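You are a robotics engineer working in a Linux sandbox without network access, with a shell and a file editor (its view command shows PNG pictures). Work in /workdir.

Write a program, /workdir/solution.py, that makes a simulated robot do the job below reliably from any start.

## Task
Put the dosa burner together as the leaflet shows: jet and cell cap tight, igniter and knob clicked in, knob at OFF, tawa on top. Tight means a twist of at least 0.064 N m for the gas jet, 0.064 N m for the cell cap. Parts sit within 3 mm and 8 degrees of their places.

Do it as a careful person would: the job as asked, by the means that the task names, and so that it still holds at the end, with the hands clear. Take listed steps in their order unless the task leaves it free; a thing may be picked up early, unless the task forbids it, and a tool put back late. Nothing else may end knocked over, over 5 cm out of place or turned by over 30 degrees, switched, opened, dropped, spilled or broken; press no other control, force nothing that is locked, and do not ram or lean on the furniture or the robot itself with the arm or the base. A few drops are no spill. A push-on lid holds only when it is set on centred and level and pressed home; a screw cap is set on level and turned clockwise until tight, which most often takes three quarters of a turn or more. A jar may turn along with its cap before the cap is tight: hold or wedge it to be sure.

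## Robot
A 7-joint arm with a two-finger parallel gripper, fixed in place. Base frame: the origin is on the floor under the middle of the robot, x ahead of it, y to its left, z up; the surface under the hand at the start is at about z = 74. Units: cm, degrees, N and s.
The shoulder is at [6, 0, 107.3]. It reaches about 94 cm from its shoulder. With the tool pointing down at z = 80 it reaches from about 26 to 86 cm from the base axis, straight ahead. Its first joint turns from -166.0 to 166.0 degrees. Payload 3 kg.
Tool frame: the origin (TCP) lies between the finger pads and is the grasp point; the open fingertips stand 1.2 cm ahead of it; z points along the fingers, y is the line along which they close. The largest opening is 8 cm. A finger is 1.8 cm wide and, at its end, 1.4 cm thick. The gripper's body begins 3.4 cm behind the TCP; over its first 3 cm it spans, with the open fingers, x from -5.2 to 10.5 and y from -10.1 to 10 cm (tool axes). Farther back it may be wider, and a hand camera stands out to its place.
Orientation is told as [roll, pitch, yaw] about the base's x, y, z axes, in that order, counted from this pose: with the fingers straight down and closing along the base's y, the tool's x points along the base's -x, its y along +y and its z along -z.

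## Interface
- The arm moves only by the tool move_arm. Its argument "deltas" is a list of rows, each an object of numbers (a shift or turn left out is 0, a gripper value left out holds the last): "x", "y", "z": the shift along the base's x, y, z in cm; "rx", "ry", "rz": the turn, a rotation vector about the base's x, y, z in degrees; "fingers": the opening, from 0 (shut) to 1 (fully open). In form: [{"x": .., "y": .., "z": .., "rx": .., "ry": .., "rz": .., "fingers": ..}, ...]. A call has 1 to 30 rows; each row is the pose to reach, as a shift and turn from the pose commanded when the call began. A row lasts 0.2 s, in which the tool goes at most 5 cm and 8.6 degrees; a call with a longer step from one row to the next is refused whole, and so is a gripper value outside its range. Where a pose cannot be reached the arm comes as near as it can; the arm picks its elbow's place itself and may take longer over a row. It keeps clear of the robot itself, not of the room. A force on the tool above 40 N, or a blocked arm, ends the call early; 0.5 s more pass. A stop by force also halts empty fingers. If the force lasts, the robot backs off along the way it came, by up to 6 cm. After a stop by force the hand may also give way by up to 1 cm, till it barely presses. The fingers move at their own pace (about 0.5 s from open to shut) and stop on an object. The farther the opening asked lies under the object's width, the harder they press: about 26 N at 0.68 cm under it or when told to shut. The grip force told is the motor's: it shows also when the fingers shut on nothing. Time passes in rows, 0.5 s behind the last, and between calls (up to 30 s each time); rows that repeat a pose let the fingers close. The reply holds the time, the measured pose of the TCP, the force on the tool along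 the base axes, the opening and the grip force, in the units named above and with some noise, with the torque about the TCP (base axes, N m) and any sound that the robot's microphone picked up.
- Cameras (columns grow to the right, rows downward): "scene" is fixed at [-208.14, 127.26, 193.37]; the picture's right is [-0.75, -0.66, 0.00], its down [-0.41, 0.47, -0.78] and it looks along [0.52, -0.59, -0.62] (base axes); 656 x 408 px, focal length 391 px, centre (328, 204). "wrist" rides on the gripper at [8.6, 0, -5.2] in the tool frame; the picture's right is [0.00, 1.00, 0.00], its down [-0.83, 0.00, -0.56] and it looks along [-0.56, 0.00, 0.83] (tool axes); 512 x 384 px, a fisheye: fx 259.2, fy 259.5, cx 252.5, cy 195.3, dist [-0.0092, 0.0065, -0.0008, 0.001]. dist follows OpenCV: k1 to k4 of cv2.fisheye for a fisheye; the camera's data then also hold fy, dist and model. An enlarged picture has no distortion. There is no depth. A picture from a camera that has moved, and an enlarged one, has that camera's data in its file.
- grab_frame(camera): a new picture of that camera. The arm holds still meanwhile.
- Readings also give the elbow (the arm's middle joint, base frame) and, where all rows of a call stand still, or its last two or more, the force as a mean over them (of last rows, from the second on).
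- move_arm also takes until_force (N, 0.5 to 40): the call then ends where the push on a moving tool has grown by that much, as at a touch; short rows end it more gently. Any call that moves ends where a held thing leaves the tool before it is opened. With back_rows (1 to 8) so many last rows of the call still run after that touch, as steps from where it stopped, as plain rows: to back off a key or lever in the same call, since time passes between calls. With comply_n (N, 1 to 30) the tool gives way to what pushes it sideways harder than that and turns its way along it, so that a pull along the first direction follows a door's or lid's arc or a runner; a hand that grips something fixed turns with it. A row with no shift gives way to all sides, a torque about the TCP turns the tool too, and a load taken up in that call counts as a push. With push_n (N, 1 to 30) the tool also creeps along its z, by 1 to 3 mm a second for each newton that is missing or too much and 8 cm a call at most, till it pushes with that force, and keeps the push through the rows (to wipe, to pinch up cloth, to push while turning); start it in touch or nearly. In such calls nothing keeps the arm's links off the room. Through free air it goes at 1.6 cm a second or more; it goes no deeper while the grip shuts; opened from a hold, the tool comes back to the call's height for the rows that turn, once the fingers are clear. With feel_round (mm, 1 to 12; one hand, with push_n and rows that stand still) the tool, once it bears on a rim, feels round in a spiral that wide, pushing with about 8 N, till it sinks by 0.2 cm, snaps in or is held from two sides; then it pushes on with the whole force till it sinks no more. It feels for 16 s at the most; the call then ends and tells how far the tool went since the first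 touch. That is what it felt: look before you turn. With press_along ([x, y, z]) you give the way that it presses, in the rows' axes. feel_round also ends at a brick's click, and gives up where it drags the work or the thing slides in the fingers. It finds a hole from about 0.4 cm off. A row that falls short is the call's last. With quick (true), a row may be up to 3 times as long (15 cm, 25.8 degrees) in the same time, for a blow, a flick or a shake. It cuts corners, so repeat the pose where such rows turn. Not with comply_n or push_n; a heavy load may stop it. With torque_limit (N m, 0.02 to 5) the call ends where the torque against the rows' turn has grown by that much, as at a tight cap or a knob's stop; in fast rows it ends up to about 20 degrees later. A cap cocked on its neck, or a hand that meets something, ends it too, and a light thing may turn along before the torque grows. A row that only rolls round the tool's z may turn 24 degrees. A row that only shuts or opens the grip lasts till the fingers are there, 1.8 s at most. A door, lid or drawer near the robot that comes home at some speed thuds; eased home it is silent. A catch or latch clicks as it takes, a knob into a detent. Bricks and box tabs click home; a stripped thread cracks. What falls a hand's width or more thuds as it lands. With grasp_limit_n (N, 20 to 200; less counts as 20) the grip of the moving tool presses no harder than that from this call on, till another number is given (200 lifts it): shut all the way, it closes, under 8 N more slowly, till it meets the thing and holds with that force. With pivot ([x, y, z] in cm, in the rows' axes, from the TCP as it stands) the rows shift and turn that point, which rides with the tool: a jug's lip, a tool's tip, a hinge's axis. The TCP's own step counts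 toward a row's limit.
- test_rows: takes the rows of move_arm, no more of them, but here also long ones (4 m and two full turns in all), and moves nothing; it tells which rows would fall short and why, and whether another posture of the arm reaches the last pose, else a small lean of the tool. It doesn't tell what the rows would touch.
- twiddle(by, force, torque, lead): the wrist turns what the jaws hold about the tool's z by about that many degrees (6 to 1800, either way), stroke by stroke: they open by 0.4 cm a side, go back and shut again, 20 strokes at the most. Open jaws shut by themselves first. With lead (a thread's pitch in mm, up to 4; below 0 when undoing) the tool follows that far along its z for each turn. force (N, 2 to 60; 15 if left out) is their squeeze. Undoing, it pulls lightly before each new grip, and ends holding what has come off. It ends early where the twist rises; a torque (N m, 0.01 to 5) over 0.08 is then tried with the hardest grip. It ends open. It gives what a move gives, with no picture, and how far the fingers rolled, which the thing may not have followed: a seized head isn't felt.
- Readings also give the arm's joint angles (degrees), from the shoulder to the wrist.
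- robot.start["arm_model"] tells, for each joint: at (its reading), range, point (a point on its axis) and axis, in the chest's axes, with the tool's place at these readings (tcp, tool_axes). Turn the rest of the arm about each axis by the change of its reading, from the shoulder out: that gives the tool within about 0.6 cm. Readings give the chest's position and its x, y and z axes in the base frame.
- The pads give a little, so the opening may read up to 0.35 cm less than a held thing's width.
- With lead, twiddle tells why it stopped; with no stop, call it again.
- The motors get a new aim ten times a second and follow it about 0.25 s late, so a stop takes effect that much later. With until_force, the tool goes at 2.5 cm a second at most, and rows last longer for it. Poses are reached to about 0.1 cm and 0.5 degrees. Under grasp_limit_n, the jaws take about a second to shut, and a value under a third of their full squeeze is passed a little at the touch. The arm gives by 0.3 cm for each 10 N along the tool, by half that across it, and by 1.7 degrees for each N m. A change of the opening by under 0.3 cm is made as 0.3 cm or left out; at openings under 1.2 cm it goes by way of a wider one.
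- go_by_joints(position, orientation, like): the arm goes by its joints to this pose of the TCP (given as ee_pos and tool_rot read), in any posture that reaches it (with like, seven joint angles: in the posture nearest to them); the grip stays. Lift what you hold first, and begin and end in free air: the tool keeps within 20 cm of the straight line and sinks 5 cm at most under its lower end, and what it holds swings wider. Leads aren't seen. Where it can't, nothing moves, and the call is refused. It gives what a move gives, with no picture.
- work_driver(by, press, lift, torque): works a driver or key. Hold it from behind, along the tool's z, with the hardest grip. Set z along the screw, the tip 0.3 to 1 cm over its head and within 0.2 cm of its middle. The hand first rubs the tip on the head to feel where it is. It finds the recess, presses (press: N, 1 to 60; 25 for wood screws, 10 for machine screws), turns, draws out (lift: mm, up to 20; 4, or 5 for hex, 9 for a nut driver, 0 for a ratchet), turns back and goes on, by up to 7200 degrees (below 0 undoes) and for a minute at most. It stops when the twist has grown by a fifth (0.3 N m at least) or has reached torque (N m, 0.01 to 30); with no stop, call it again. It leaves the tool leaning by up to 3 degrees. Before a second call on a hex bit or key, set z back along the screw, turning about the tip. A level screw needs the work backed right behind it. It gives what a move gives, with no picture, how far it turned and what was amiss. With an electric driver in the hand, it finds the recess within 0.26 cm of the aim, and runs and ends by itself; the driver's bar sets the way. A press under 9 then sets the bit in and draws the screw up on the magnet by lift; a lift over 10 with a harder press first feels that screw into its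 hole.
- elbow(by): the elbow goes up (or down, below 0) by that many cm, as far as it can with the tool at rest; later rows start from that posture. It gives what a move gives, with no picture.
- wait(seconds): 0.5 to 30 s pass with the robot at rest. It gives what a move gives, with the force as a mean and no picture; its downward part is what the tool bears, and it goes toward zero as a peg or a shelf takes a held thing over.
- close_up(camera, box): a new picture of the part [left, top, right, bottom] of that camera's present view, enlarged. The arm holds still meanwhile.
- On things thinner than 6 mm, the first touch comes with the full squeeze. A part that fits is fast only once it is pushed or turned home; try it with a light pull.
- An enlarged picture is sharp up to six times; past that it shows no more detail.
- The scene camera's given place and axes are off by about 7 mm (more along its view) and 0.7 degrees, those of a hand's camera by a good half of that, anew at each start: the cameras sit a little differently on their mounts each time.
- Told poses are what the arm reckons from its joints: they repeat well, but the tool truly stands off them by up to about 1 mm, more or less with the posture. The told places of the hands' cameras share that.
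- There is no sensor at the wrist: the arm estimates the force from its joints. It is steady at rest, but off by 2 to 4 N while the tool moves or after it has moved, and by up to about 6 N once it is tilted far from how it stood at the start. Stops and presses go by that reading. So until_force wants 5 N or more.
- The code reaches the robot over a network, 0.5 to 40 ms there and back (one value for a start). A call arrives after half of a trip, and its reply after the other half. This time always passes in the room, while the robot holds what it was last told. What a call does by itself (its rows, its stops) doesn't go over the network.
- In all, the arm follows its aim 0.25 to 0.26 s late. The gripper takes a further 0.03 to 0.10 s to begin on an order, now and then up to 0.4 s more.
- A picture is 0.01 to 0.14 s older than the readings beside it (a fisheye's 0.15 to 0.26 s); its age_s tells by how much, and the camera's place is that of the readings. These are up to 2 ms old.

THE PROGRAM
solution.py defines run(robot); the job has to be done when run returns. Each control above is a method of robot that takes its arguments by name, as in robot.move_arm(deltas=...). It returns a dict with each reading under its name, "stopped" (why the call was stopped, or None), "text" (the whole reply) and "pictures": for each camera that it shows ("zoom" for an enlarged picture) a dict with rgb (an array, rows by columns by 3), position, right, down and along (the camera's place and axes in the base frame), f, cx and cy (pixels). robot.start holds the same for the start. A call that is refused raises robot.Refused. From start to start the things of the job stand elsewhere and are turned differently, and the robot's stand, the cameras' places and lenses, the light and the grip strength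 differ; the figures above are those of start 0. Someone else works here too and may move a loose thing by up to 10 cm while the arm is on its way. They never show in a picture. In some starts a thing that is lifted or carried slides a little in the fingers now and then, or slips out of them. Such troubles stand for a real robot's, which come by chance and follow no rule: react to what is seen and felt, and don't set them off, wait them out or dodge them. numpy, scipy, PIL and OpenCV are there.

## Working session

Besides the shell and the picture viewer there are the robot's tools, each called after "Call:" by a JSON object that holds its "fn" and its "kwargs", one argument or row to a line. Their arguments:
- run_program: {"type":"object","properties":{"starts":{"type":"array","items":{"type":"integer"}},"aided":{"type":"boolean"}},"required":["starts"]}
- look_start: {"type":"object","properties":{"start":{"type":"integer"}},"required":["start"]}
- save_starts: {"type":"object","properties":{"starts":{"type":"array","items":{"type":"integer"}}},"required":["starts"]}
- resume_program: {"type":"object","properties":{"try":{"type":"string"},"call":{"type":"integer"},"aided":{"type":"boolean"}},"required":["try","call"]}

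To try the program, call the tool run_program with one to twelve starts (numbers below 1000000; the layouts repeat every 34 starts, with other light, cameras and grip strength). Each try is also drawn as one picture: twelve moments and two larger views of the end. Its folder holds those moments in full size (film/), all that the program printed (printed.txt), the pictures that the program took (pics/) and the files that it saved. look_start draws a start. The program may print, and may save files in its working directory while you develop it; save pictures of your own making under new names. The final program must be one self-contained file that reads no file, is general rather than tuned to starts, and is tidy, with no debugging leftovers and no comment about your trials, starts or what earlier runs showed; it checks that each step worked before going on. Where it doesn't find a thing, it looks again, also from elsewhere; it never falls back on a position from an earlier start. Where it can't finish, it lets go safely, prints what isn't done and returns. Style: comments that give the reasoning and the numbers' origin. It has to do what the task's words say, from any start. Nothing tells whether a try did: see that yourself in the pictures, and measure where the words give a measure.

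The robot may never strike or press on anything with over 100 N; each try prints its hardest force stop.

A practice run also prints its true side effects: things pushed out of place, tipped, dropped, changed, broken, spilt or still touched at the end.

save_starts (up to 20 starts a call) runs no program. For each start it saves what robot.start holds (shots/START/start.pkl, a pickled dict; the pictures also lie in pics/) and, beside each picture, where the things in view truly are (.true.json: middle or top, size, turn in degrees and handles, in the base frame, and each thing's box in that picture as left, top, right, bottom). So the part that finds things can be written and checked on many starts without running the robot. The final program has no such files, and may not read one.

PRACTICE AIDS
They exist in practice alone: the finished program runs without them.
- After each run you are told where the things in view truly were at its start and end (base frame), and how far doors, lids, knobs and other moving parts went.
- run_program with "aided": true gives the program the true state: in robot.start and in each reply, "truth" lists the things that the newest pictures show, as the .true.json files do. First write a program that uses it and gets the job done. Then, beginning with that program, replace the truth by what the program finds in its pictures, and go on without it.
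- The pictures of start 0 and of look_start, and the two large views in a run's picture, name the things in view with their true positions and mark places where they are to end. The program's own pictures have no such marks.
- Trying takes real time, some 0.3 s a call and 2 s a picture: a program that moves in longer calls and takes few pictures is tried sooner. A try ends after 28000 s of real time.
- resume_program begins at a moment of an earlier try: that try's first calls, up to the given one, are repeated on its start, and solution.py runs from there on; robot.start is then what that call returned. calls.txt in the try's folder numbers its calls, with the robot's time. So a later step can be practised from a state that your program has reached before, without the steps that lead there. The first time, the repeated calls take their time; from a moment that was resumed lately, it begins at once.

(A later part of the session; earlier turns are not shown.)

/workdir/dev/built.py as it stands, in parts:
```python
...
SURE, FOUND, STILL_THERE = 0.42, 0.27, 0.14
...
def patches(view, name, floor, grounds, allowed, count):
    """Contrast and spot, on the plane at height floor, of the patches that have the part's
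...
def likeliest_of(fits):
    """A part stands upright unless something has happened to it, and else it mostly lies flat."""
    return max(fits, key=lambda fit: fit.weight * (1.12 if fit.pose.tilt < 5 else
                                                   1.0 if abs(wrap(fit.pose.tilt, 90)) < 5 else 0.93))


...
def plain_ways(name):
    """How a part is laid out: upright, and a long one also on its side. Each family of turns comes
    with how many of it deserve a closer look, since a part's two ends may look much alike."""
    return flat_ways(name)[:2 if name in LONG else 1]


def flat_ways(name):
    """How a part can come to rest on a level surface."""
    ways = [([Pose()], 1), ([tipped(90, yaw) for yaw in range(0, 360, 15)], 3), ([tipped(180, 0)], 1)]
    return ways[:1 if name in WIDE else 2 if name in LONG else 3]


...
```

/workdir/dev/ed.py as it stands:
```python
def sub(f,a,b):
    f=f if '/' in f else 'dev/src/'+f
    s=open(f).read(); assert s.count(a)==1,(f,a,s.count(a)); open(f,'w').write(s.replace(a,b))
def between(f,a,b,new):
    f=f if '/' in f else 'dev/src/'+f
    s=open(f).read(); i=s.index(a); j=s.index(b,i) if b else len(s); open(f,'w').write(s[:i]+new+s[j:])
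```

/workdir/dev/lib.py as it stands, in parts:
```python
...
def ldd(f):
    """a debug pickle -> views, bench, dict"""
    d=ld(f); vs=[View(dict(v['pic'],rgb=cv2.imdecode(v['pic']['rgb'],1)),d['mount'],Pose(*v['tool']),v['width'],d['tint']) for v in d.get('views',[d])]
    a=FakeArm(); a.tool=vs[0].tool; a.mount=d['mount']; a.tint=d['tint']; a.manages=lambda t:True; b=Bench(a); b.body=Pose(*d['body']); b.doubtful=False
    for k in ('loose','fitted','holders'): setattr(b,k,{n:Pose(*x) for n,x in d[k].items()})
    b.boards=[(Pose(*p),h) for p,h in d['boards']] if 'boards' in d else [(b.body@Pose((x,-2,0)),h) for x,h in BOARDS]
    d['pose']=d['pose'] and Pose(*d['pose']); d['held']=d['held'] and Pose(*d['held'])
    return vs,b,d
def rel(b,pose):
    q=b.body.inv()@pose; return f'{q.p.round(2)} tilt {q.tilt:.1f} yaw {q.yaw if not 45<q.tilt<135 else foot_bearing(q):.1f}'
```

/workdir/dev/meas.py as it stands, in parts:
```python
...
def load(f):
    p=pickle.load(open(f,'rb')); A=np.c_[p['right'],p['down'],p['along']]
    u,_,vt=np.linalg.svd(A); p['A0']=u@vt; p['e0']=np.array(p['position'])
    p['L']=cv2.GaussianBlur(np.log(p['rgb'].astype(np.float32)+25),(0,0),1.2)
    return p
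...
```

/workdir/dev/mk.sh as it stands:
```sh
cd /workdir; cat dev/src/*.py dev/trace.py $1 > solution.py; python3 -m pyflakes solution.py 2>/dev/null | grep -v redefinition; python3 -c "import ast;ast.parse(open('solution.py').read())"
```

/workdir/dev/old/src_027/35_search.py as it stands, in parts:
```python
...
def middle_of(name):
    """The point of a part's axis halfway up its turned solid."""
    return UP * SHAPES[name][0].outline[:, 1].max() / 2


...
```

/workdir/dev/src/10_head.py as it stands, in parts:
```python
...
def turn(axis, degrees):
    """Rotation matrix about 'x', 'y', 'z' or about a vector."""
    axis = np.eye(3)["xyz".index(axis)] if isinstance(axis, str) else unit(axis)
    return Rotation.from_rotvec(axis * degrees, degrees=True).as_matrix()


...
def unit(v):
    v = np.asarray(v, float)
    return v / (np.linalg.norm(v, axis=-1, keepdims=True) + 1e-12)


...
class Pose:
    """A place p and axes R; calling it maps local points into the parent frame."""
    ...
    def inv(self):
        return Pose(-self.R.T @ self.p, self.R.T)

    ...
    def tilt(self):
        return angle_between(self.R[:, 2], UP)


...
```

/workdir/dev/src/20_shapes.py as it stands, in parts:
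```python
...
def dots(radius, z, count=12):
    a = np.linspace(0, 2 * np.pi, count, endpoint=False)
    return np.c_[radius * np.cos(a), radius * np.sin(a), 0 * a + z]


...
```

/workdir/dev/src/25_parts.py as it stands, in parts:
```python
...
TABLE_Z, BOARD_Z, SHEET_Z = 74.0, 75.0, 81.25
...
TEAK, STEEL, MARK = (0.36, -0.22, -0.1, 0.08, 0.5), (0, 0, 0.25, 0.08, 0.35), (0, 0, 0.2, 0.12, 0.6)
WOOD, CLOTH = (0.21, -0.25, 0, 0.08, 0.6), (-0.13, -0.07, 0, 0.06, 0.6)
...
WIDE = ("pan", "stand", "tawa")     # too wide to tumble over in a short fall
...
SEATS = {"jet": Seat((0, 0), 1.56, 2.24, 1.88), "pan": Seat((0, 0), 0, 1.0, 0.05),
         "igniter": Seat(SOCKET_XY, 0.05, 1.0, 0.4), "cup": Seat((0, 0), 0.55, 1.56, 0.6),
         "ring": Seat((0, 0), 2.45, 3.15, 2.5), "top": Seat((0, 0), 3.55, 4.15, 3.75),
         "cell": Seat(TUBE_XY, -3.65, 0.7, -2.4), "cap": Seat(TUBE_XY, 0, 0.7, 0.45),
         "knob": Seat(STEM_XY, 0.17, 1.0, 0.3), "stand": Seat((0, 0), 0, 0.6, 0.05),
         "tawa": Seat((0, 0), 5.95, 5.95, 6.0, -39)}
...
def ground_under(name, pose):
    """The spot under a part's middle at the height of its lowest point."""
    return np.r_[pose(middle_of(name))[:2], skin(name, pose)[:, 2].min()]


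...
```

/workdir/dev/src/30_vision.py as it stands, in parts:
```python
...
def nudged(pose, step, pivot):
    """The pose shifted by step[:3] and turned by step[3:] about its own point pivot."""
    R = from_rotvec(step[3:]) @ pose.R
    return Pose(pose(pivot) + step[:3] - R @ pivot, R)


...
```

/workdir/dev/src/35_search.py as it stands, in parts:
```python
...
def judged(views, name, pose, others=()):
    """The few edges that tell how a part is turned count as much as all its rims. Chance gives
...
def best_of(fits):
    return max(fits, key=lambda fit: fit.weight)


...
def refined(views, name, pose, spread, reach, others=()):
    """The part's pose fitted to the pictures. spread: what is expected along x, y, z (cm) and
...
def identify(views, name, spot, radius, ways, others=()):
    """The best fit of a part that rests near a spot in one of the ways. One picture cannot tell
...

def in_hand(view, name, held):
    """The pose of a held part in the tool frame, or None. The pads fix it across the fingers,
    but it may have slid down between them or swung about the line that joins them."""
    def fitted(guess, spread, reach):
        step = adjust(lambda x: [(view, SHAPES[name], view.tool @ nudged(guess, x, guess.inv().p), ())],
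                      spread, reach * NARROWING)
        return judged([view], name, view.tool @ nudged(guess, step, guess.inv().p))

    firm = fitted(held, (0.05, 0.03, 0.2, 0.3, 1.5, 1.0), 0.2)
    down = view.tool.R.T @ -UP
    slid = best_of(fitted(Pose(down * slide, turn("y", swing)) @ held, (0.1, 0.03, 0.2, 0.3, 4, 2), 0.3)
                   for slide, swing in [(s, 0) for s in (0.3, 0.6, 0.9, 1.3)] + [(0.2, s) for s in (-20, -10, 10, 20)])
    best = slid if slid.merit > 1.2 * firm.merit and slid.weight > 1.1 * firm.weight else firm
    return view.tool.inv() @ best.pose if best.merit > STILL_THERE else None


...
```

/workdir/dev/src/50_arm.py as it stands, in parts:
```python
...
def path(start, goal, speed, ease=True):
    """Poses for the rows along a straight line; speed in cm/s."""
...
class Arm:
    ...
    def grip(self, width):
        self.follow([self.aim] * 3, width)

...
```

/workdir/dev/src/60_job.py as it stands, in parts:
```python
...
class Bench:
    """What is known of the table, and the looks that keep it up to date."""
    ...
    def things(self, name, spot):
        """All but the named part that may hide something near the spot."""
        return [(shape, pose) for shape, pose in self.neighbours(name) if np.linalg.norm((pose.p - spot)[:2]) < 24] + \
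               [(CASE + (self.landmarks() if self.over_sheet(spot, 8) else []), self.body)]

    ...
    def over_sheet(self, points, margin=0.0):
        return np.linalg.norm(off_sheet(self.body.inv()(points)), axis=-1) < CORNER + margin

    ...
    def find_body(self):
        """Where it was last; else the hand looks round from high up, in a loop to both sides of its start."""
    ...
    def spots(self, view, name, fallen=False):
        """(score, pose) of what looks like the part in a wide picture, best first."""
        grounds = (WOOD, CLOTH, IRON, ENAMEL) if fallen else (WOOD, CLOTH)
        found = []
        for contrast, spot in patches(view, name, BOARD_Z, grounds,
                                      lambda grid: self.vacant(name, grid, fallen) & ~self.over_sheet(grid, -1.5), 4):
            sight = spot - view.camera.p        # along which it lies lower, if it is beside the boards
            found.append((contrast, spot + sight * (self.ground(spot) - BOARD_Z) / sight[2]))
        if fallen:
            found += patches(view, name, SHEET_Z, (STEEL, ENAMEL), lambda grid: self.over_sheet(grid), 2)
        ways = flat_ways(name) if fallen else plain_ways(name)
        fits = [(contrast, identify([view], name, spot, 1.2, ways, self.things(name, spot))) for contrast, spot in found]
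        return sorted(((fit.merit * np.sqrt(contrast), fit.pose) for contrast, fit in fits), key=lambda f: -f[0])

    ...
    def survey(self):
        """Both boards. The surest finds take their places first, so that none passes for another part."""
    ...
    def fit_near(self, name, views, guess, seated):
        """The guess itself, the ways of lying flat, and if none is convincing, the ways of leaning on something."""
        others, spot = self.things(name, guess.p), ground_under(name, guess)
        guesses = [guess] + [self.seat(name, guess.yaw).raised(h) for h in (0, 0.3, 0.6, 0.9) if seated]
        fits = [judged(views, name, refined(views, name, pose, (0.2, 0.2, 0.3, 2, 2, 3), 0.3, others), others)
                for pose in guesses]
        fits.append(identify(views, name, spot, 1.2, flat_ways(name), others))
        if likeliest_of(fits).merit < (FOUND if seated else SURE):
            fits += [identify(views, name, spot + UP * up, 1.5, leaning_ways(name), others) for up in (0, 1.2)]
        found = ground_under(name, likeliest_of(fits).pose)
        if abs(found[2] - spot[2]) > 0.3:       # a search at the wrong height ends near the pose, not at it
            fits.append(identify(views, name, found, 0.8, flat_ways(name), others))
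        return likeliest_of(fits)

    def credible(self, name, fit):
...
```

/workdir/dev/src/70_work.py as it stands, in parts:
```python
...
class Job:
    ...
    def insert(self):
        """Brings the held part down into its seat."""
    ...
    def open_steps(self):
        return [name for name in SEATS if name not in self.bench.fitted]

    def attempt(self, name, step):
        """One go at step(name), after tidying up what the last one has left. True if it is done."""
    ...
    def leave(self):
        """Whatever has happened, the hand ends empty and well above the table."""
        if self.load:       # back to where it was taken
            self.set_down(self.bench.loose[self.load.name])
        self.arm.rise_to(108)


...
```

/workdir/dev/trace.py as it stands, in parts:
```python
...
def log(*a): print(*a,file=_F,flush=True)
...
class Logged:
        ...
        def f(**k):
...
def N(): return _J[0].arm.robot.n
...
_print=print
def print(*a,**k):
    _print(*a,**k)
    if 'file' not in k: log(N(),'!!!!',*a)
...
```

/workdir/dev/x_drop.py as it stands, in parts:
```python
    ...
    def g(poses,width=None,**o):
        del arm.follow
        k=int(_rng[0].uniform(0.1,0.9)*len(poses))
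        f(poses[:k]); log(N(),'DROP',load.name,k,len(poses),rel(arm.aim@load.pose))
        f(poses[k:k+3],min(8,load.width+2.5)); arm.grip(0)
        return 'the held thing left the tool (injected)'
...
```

```bash
cd /workdir && python3 - <<'E'
import sys; sys.path.insert(0,'dev')
from ed import *
sub('35_search.py','''def in_hand(view''','''def climbed(views, name, fit, others):
    """A wide part's rim can be matched along one side only, at a wrong height and tilt. It is fitted
    afresh from nearer and farther and tipped each way, for as long as that gains."""
    sight = unit(fit.pose.p - views[0].camera.p)
    steps = [np.r_[nearer * sight, 0, 0, 0] for nearer in (-3, -1.5, 1.5, 3)] + \\
            [np.r_[0, 0, 0, tip] for tip in dots(7, 0, 6)]
    pose = best_of(judged(views, name, refined(views, name, nudged(fit.pose, step, middle_of(name)),
                                               (1, 1, 1, 5, 5, 5), 1.2, others), others) for step in steps).pose
    best = identify(views, name, ground_under(name, pose), 0.5, [([Pose(R=pose.R)], 1)], others)
    return climbed(views, name, best, others) if best.weight > 1.05 * fit.weight else fit


def in_hand(view''')
E
cd dev && cat > t42.py <<'E'
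from lib import *
import time,glob
from multiprocessing import Pool
def go(f):
    vs,b,d=ldd(f); P=d['pose']; n=d['name']; t=d['truth'].get(n)
    c=np.array(t['centre'],float)
    if n=='tawa': c=c-turn('z',t['yaw'])@(6.6,0,0)
    off=np.linalg.norm((c-P.p)[:2])
    o=b.things(n,P.p); fit=judged(vs,n,P,o)
    if fit.merit>.38 or off>9: return
    t0=time.time(); g=climbed(vs,n,fit,o)
    return f'{f[23:-4]} off {off:.1f} {rel(b,P)} {fit.merit:.2f} -> {rel(b,g.pose)} {g.merit:.2f} {g.weight:.1f} T {b.body.inv()(c)[:2].round(1)} {t["tilt"]} {time.time()-t0:.0f}s'
if __name__=='__main__':
    fs=[f for n in WIDE for f in sorted(glob.glob(f'/workdir/runs/042_*/d*_exam_{n}.pkl')+glob.glob(f'/workdir/runs/033_*57/d*_exam_{n}.pkl'))]
    for r in Pool(2).imap(go,fs):
        if r: print(r)
E
OMP_NUM_THREADS=1 python3 t42.py
```

```text
57/d167_exam_pan off 0.1 [ 0.01  0.05 -0.04] tilt 0.2 yaw 1.2 0.35 -> [ 0.01  0.05 -0.04] tilt 0.2 yaw 1.2 0.35 6.2 T [-0.1 -0. ] 0 2s
104/d174_exam_pan off 0.0 [-0.02  0.04 -0.02] tilt 0.1 yaw 0.9 0.37 -> [-0.02  0.04 -0.02] tilt 0.1 yaw 0.9 0.37 6.5 T [-0.  0.] 0 2s
105/d158_exam_pan off 0.1 [ 0.02  0.03 -0.02] tilt 0.2 yaw 0.5 0.32 -> [ 0.02  0.03 -0.02] tilt 0.2 yaw 0.5 0.32 5.5 T [0.1 0.2] 0 2s
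106/d155_exam_pan off 0.0 [ 0.03 -0.03 -0.06] tilt 0.0 yaw 1.0 0.36 -> [ 0.03 -0.03 -0.06] tilt 0.0 yaw 1.0 0.36 6.4 T [ 0.1 -0. ] 0 2s
107/d159_exam_pan off 0.1 [ 0.03  0.01 -0.07] tilt 0.2 yaw 1.1 0.35 -> [ 0.03  0.01 -0.07] tilt 0.2 yaw 1.1 0.35 5.9 T [ 0.  -0.1] 0 2s
108/d155_exam_pan off 0.1 [ 0.05 -0.05 -0.05] tilt 0.2 yaw 2.0 0.31 -> [ 0.05 -0.05 -0.05] tilt 0.2 yaw 2.0 0.31 5.3 T [ 0.1 -0.1] 0 2s
109/d161_exam_pan off 0.0 [ 0.05 -0.06 -0.06] tilt 0.1 yaw 0.6 0.33 -> [ 0.05 -0.06 -0.06] tilt 0.1 yaw 0.6 0.33 5.6 T [ 0.  -0.1] 0 2s
110/d194_exam_pan off 0.2 [-3.17 -1.    1.93] tilt 12.3 yaw -5.6 0.35 -> [-3.1  -1.1   2.14] tilt 15.9 yaw -5.6 0.45 8.4 T [-3.3 -1.2] 16 5s
110/d248_exam_pan off 0.1 [-0.02 -0.02  0.07] tilt 1.2 yaw 1.0 0.32 -> [-0.02 -0.02  0.07] tilt 1.2 yaw 1.0 0.32 5.5 T [-0.1  0. ] 0 2s
112/d155_exam_pan off 0.0 [-0.05 -0.01 -0.03] tilt 0.2 yaw 0.9 0.32 -> [-0.05 -0.01 -0.03] tilt 0.2 yaw 0.9 0.32 5.6 T [-0.1 -0. ] 0 2s
113/d153_exam_pan off 0.0 [ 0.02  0.02 -0.07] tilt 0.0 yaw 0.8 0.26 -> [ 0.02  0.02 -0.07] tilt 0.0 yaw 0.8 0.26 4.4 T [-0.  0.] 0 2s
114/d177_exam_pan off 0.0 [-0.04  0.04 -0.04] tilt 0.1 yaw 1.1 0.35 -> [-0.04  0.04 -0.04] tilt 0.1 yaw 1.1 0.35 6.1 T [-0.1  0. ] 0 2s
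115/d185_exam_pan off 0.1 [ 0.03 -0.01 -0.04] tilt 0.2 yaw 1.5 0.31 -> [ 0.03 -0.01 -0.04] tilt 0.2 yaw 1.5 0.31 5.3 T [0.  0.1] 0 2s
117/d154_exam_pan off 0.0 [-0.    0.03 -0.03] tilt 0.1 yaw 0.7 0.35 -> [-0.    0.03 -0.03] tilt 0.1 yaw 0.7 0.35 6.0 T [-0.  0.] 0 2s
104/d1001_exam_stand off 5.2 [-12.5    1.57  -1.77] tilt 38.7 yaw 68.5 0.09 -> [-12.5    1.57  -1.77] tilt 38.7 yaw 68.5 0.09 1.0 T [-7.4  1.2] 22 7s
104/d1008_exam_stand off 2.5 [-4.96  0.62  0.8 ] tilt 0.7 yaw 100.0 0.12 -> [-6.37  1.28  2.2 ] tilt 21.5 yaw 176.8 0.52 10.1 T [-7.4  1.2] 22 41s
104/d1025_exam_stand off 1.4 [-5.96  1.2   2.55] tilt 18.2 yaw 4.1 0.23 -> [-6.35  1.28  2.2 ] tilt 21.4 yaw -3.3 0.46 9.2 T [-7.4  1.2] 22 15s
104/d1055_exam_stand off 2.8 [-5.34  3.1   0.47] tilt 3.7 yaw -67.7 0.13 -> [-5.34  3.1   0.47] tilt 3.7 yaw -67.7 0.13 1.5 T [-7.4  1.2] 22 7s
104/d1085_exam_stand off 6.2 [-1.21  0.17  4.88] tilt 24.9 yaw -113.5 0.12 -> [-1.21  0.17  4.88] tilt 24.9 yaw -113.5 0.12 1.3 T [-7.3  1.2] 22 8s
104/d1111_exam_stand off 5.2 [-10.93   4.9   -2.49] tilt 25.4 yaw -113.5 0.09 -> [-10.93   4.9   -2.49] tilt 25.4 yaw -113.5 0.09 0.7 T [-7.3  1.2] 22 7s
104/d1138_exam_stand off 5.1 [-12.34   2.04  -1.84] tilt 38.3 yaw 68.9 0.09 -> [-12.34   2.04  -1.84] tilt 38.3 yaw 68.9 0.09 0.9 T [-7.3  1.2] 22 7s
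104/d1155_exam_stand off 1.7 [-5.69  1.33  2.79] tilt 18.1 yaw 3.5 0.20 -> [-6.35  1.3   2.17] tilt 21.4 yaw -3.2 0.48 9.6 T [-7.3  1.2] 22 30s
104/d1172_exam_stand off 6.2 [-11.5    5.76  -4.36] tilt 10.0 yaw -5.2 0.08 -> [-11.5    5.76  -4.36] tilt 10.0 yaw -5.2 0.08 0.6 T [-7.3  1.2] 22 8s
104/d1199_exam_stand off 2.8 [-5.29  3.06  0.42] tilt 3.0 yaw 107.6 0.13 -> [-5.29  3.06  0.42] tilt 3.0 yaw 107.6 0.13 1.5 T [-7.3  1.2] 22 7s
104/d1229_exam_stand off 6.8 [-0.64  0.14  3.68] tilt 25.4 yaw -104.4 0.12 -> [-0.64  0.14  3.68] tilt 25.4 yaw -104.4 0.12 1.5 T [-7.4  1.2] 22 7s
104/d1239_exam_stand off 1.6 [-5.8   1.24  3.63] tilt 23.7 yaw 1.9 0.19 -> [-6.35  1.3   2.18] tilt 21.5 yaw -3.3 0.50 9.7 T [-7.4  1.2] 22 15s
104/d680_exam_stand off 5.9 [-11.88   4.85  -0.45] tilt 38.4 yaw 2.5 0.08 -> [-11.88   4.85  -0.45] tilt 38.4 yaw 2.5 0.08 0.8 T [-7.3  1.1] 22 7s
104/d715_exam_stand off 5.5 [-12.82   1.15  -0.66] tilt 37.7 yaw 55.0 0.08 -> [-12.82   1.15  -0.66] tilt 37.7 yaw 55.0 0.08 0.7 T [-7.3  1.1] 22 7s
104/d732_exam_stand off 1.6 [-5.69  1.27  2.79] tilt 18.3 yaw 3.1 0.20 -> [-6.35  1.2   2.2 ] tilt 21.4 yaw 87.4 0.49 9.8 T [-7.3  1.1] 22 23s
104/d742_exam_stand off 6.2 [-12.72   4.25  -5.53] tilt 2.0 yaw -65.0 0.08 -> [-11.14   2.98  -2.95] tilt 3.0 yaw 19.6 0.09 0.7 T [-7.3  1.1] 22 15s
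104/d769_exam_stand off 2.8 [-5.3   3.08  0.39] tilt 3.9 yaw -67.7 0.13 -> [-5.3   3.08  0.39] tilt 3.9 yaw -67.7 0.13 1.5 T [-7.3  1.1] 22 7s
104/d823_exam_stand off 4.9 [-9.57  5.61 -4.64] tilt 17.4 yaw 82.0 0.13 -> [-8.4   3.82 -2.3 ] tilt 15.2 yaw 177.1 0.14 1.6 T [-7.4  1.2] 22 21s
104/d850_exam_stand off 6.3 [-1.4  -0.92  4.75] tilt 23.4 yaw -123.8 0.11 -> [-1.4  -0.92  4.75] tilt 23.4 yaw -123.8 0.11 1.3 T [-7.4  1.2] 22 8s
104/d867_exam_stand off 1.7 [-5.69  1.36  2.78] tilt 18.2 yaw 3.5 0.19 -> [-5.73  1.15  3.11] tilt 17.5 yaw 3.7 0.21 3.2 T [-7.4  1.2] 22 15s
104/d884_exam_stand off 6.0 [-12.66   4.03  -0.59] tilt 39.2 yaw -64.7 0.07 -> [-12.75   3.69  -0.61] tilt 46.8 yaw -138.5 0.09 0.7 T [-7.4  1.2] 22 29s
104/d911_exam_stand off 2.9 [-4.47  1.76  1.7 ] tilt 3.4 yaw 99.1 0.14 -> [-4.47  1.76  1.7 ] tilt 3.4 yaw 99.1 0.14 1.6 T [-7.4  1.2] 22 7s
104/d931_exam_stand off 1.5 [-5.81  1.19  3.41] tilt 22.8 yaw 1.6 0.19 -> [-6.36  1.27  2.19] tilt 21.4 yaw -3.2 0.48 9.2 T [-7.4  1.2] 22 14s
104/d941_exam_stand off 5.9 [-1.5   0.56  4.56] tilt 30.7 yaw -114.8 0.11 -> [-1.38 -0.14  4.93] tilt 25.1 yaw -111.4 0.13 1.8 T [-7.4  1.2] 22 15s
104/d967_exam_stand off 4.9 [-9.59  5.56 -3.6 ] tilt 24.7 yaw -124.5 0.09 -> [-9.59  5.56 -3.6 ] tilt 24.7 yaw -124.5 0.09 0.8 T [-7.4  1.2] 22 7s
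104/d991_exam_stand off 6.0 [-12.41   4.4   -5.46] tilt 2.6 yaw 107.0 0.09 -> [-12.41   4.4   -5.46] tilt 2.6 yaw 107.0 0.09 0.7 T [-7.4  1.2] 22 6s
57/d541_exam_tawa off 1.4 [15.98  3.19 -1.92] tilt 24.0 yaw -79.2 0.30 -> [16.35  3.77 -2.04] tilt 25.4 yaw -81.7 0.48 4.3 T [17.3  3.7] 25 3s
57/d548_exam_tawa off 1.2 [16.15  3.25 -1.85] tilt 25.1 yaw -80.1 0.36 -> [16.32  3.78 -2.07] tilt 25.2 yaw -81.6 0.49 4.5 T [17.3  3.7] 25 3s
106/d723_exam_tawa off 0.0 [23.34  9.4  -6.2 ] tilt 0.1 yaw -81.6 0.38 -> [23.34  9.4  -6.2 ] tilt 0.1 yaw -81.6 0.38 3.3 T [23.3  9.4] 0 1s
107/d702_exam_tawa off 0.4 [2.45 1.18 4.18] tilt 12.1 yaw -32.6 0.22 -> [2.76 1.48 5.99] tilt 0.4 yaw -45.1 0.56 5.3 T [2.8 1.3] 0 3s
107/d744_exam_tawa off 8.8 [6.25 9.45 1.51] tilt 0.9 yaw -61.8 0.15 -> [6.25 9.45 1.51] tilt 0.9 yaw -61.8 0.15 0.9 T [2.8 1.3] 0 2s
109/d686_exam_tawa off 1.8 [-17.19  -3.55  -6.06] tilt 4.2 yaw -56.2 0.16 -> [-17.19  -3.55  -6.06] tilt 4.2 yaw -56.2 0.16 1.1 T [-18.9  -2.9] 23 2s
113/d685_exam_tawa off 0.2 [24.71  6.08 -6.23] tilt 0.7 yaw -91.2 0.38 -> [24.71  6.08 -6.23] tilt 0.7 yaw -91.2 0.38 3.4 T [24.6  6. ] 0 1s
```

```bash
cd /workdir && python3 - <<'E'
import sys; sys.path.insert(0,'dev')
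from ed import *
sub('60_job.py','''            fits.append(identify(views, name, found, 0.8, flat_ways(name), others))
        return likeliest_of(fits)''','''            fits.append(identify(views, name, found, 0.8, flat_ways(name), others))
        fit = likeliest_of(fits)
        return climbed(views, name, fit, others) if name in WIDE and fit.merit < enough else fit''')
sub('60_job.py','''        if likeliest_of(fits).merit < (FOUND if seated else SURE):''','''        enough = FOUND if seated else SURE
        if likeliest_of(fits).merit < enough:''')
sub('60_job.py','''        ways = flat_ways(name) if fallen else plain_ways(name)
''','''        for up in (-3, 3, 6) if fallen and name in WIDE else ():        # leaning on the body, or on top of the burner
            found += patches(view, name, SHEET_Z + up, (WOOD, CLOTH, STEEL), lambda grid: self.over_sheet(grid, 8), 1)
        ways = flat_ways(name) if fallen else plain_ways(name)
''')
E
cd dev && cat > t43.py <<'E'
from lib import *
import time,glob
from multiprocessing import Pool
def go(a):
    f,n,T=a
    vs,b,d=ldd(f); t0=time.time()
    r=b.spots(vs[0],n,True)
    return f'{f[23:-13]} {T} '+' '.join(f'{m:.2f}{b.body.inv()(p.p).round(1)}' for m,p in r[:4])+f' {time.time()-t0:.0f}s'
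if __name__=='__main__':
    fs=[(f,n,T) for s,n,T in ((104,'stand',(-6.4,1.3,2.2)),(107,'tawa',(2.8,1.4,6)),(109,'tawa',(-17.9,-3,-2.5))) for f in [f for f in sorted(glob.glob(f'/workdir/runs/042_start{s}/d[67]??_over_all.pkl')) if int(f[-16:-13])>668][:8]]
    for r in Pool(2).imap(go,fs):
        if r: print(r)
E
OMP_NUM_THREADS=1 python3 t43.py
```

```text
104/d672 (-6.4, 1.3, 2.2) 0.07[-11.8   5.4  -7.3] 0.07[-8.1 16.7 -7.3] 0.06[-5.4 10.2 -3.1] 0.05[-2.4 -1.2  3.1] 8s
104/d690 (-6.4, 1.3, 2.2) 0.07[-7.2 15.  -7.2] 0.05[-8.5  4.2 -3. ] 0.05[-13.    5.7  -7.3] 0.04[-1.5 -3.4  6. ] 7s
104/d701 (-6.4, 1.3, 2.2) 0.04[-3.6 -2.5  0. ] 0.04[-13.8  -8.3  -7.3] 0.04[-2.7 -2.8  3. ] 0.04[-10.   -0.3  -0.1] 6s
104/d718 (-6.4, 1.3, 2.2) 0.08[-1.1 13.9 -7.2] 0.06[-6.9  0.5  3. ] 0.06[-7.   3.4 -3. ] 0.06[-7.2 -0.5  5.9] 7s
104/d735 (-6.4, 1.3, 2.2) 0.05[-10.8  13.4  -7.3] 0.04[-6.8  1.4  3. ] 0.04[-3.3  7.  -0. ] 0.03[-5.1 -0.9  6. ] 7s
104/d745 (-6.4, 1.3, 2.2) 0.07[-13.8  14.4  -7.2] 0.05[-7.6 22.4 -7.2] 0.04[-0.3  0.2 -0. ] 0.04[-0.4 -8.5 -0. ] 6s
104/d762 (-6.4, 1.3, 2.2) 0.08[-6.4 -1.1  5.9] 0.06[-3.3  3.2 -0. ] 0.04[-4.6 -7.7 -0. ] 0.02[-5.6 13.3  3. ] 7s
104/d772 (-6.4, 1.3, 2.2) 0.07[-6.1  0.7  6. ] 0.05[-17.3   8.5  -6.3] 0.04[30.1 10.3 -6.2] 0.04[-5.2  1.9 -0. ] 6s
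107/d671 (2.8, 1.4, 6) 0.16[2.8 1.4 6.1] 0.08[14.4  7.3 -7.2] 0.07[22.8  6.4 -6.3] 0.06[1.7 2.  0. ] 3s
107/d688 (2.8, 1.4, 6) 0.10[14.4 12.1 -7.2] 0.09[ 1.6 -0.1  6. ] 0.07[2.3 6.1 3. ] 0.06[ 9.2  6.1 -3. ] 3s
107/d705 (2.8, 1.4, 6) 0.04[ 9.9  5.4 -3. ] 0.03[-0.9  4.2  6. ] 0.03[-0.7  6.   3.1] 0.02[ 1.6  3.5 -0. ] 3s
107/d708 (2.8, 1.4, 6) 0.12[3.4 0.6 6.1] 0.09[1.7 2.5 3. ] 0.09[ 6.8 12.8 -7.2] 0.06[-7.8 12.3 -7.3] 3s
107/d727 (2.8, 1.4, 6) 0.13[2.9 1.5 6. ] 0.07[13.  10.8 -7.3] 0.06[22.  11.1 -6.2] 0.04[ 2.5  1.5 -0. ] 3s
107/d737 (2.8, 1.4, 6) 0.09[2.8 1.3 6. ] 0.06[7.3 9.8 0. ] 0.06[14.7 22.4 -7.3] 0.06[5.8 6.4 3. ] 3s
107/d754 (2.8, 1.4, 6) 0.07[4.3 6.9 3. ] 0.05[4.6 1.5 6. ] 0.05[ 0.8  6.5 -0. ] 0.05[ 4.1  8.9 -3. ] 3s
107/d757 (2.8, 1.4, 6) 0.07[1.  2.5 3. ] 0.05[ 3.   8.3 -0. ] 0.05[-0.4  1.8  6. ] 0.04[13.2 12.6 -7.3] 3s
109/d679 (-17.9, -3, -2.5) 0.06[-16.9  -3.4  -6.2] 0.05[-17.8  -3.   -3. ] 0.05[-20.3  -3.8   3. ] 0.04[-12.6  -4.4  -0.1] 3s
109/d689 (-17.9, -3, -2.5) 0.11[-17.3  -3.2  -6.3] 0.10[-16.   -3.5  -3.1] 0.06[-11.9  -8.1   3. ] 0.05[-13.6   6.6  -7.3] 3s
109/d692 (-17.9, -3, -2.5) 0.15[-17.4  -2.7  -6.3] 0.10[-16.5  -4.7  -3. ] 0.08[-16.3  -8.    3. ] 0.08[-16.8  -5.4   6. ] 3s
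109/d695 (-17.9, -3, -2.5) 0.07[-19.5  -4.3   3. ] 0.07[-17.8  -1.8  -3. ] 0.07[-16.5   0.4   6. ] 0.07[-17.8  -1.2  -6.2] 3s
```

```bash
cd /workdir && cat > dev/x_drop.py <<'E'
DROP=['jet','igniter','top','cell','cap','knob']
_travel=Bench.travel; _todo=set(DROP); _rng=[None]
def _tr(s,goal,width=None,load=None):
    arm=s.arm
    if _rng[0] is None: _rng[0]=np.random.default_rng(int(abs(s.body.p[0]*1e5)))
    if not(load and load.name in _todo and np.linalg.norm(goal.p-arm.aim.p)>8): return _travel(s,goal,width,load)
    _todo.discard(load.name)
    f=arm.follow
    def g(poses,width=None,**o):
        del arm.follow
        k=max(1,int(_rng[0].uniform(0.1,0.7)*len(poses)))
        why=f(poses[:k]); log(N(),'DROP',load.name,k,len(poses),rel(arm.aim@load.pose))
        if why: return why
        f(poses[k:k+3],min(8,load.width+2.5)); arm.grip(0)
        return 'the held thing left the tool (injected)'
    arm.follow=g
    return _travel(s,goal,width,load)
Bench.travel=_tr
def _run(robot):
    global print
    job=Job(robot); b=job.bench; b.find_body(); b.survey()
    p=print; print=lambda *a,**k: _print(*a,**k) if 'file' in k else log(N(),'!!!!',*a)
    for n in list(SEATS)[:9]:
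        while job.goes[n]<10 and n not in b.fitted: job.attempt(n,job.advance)
    job.leave(); p('open',job.open_steps()[:-2])
E
bash dev/mk.sh dev/x_drop.py
```

```text
(no output)
```

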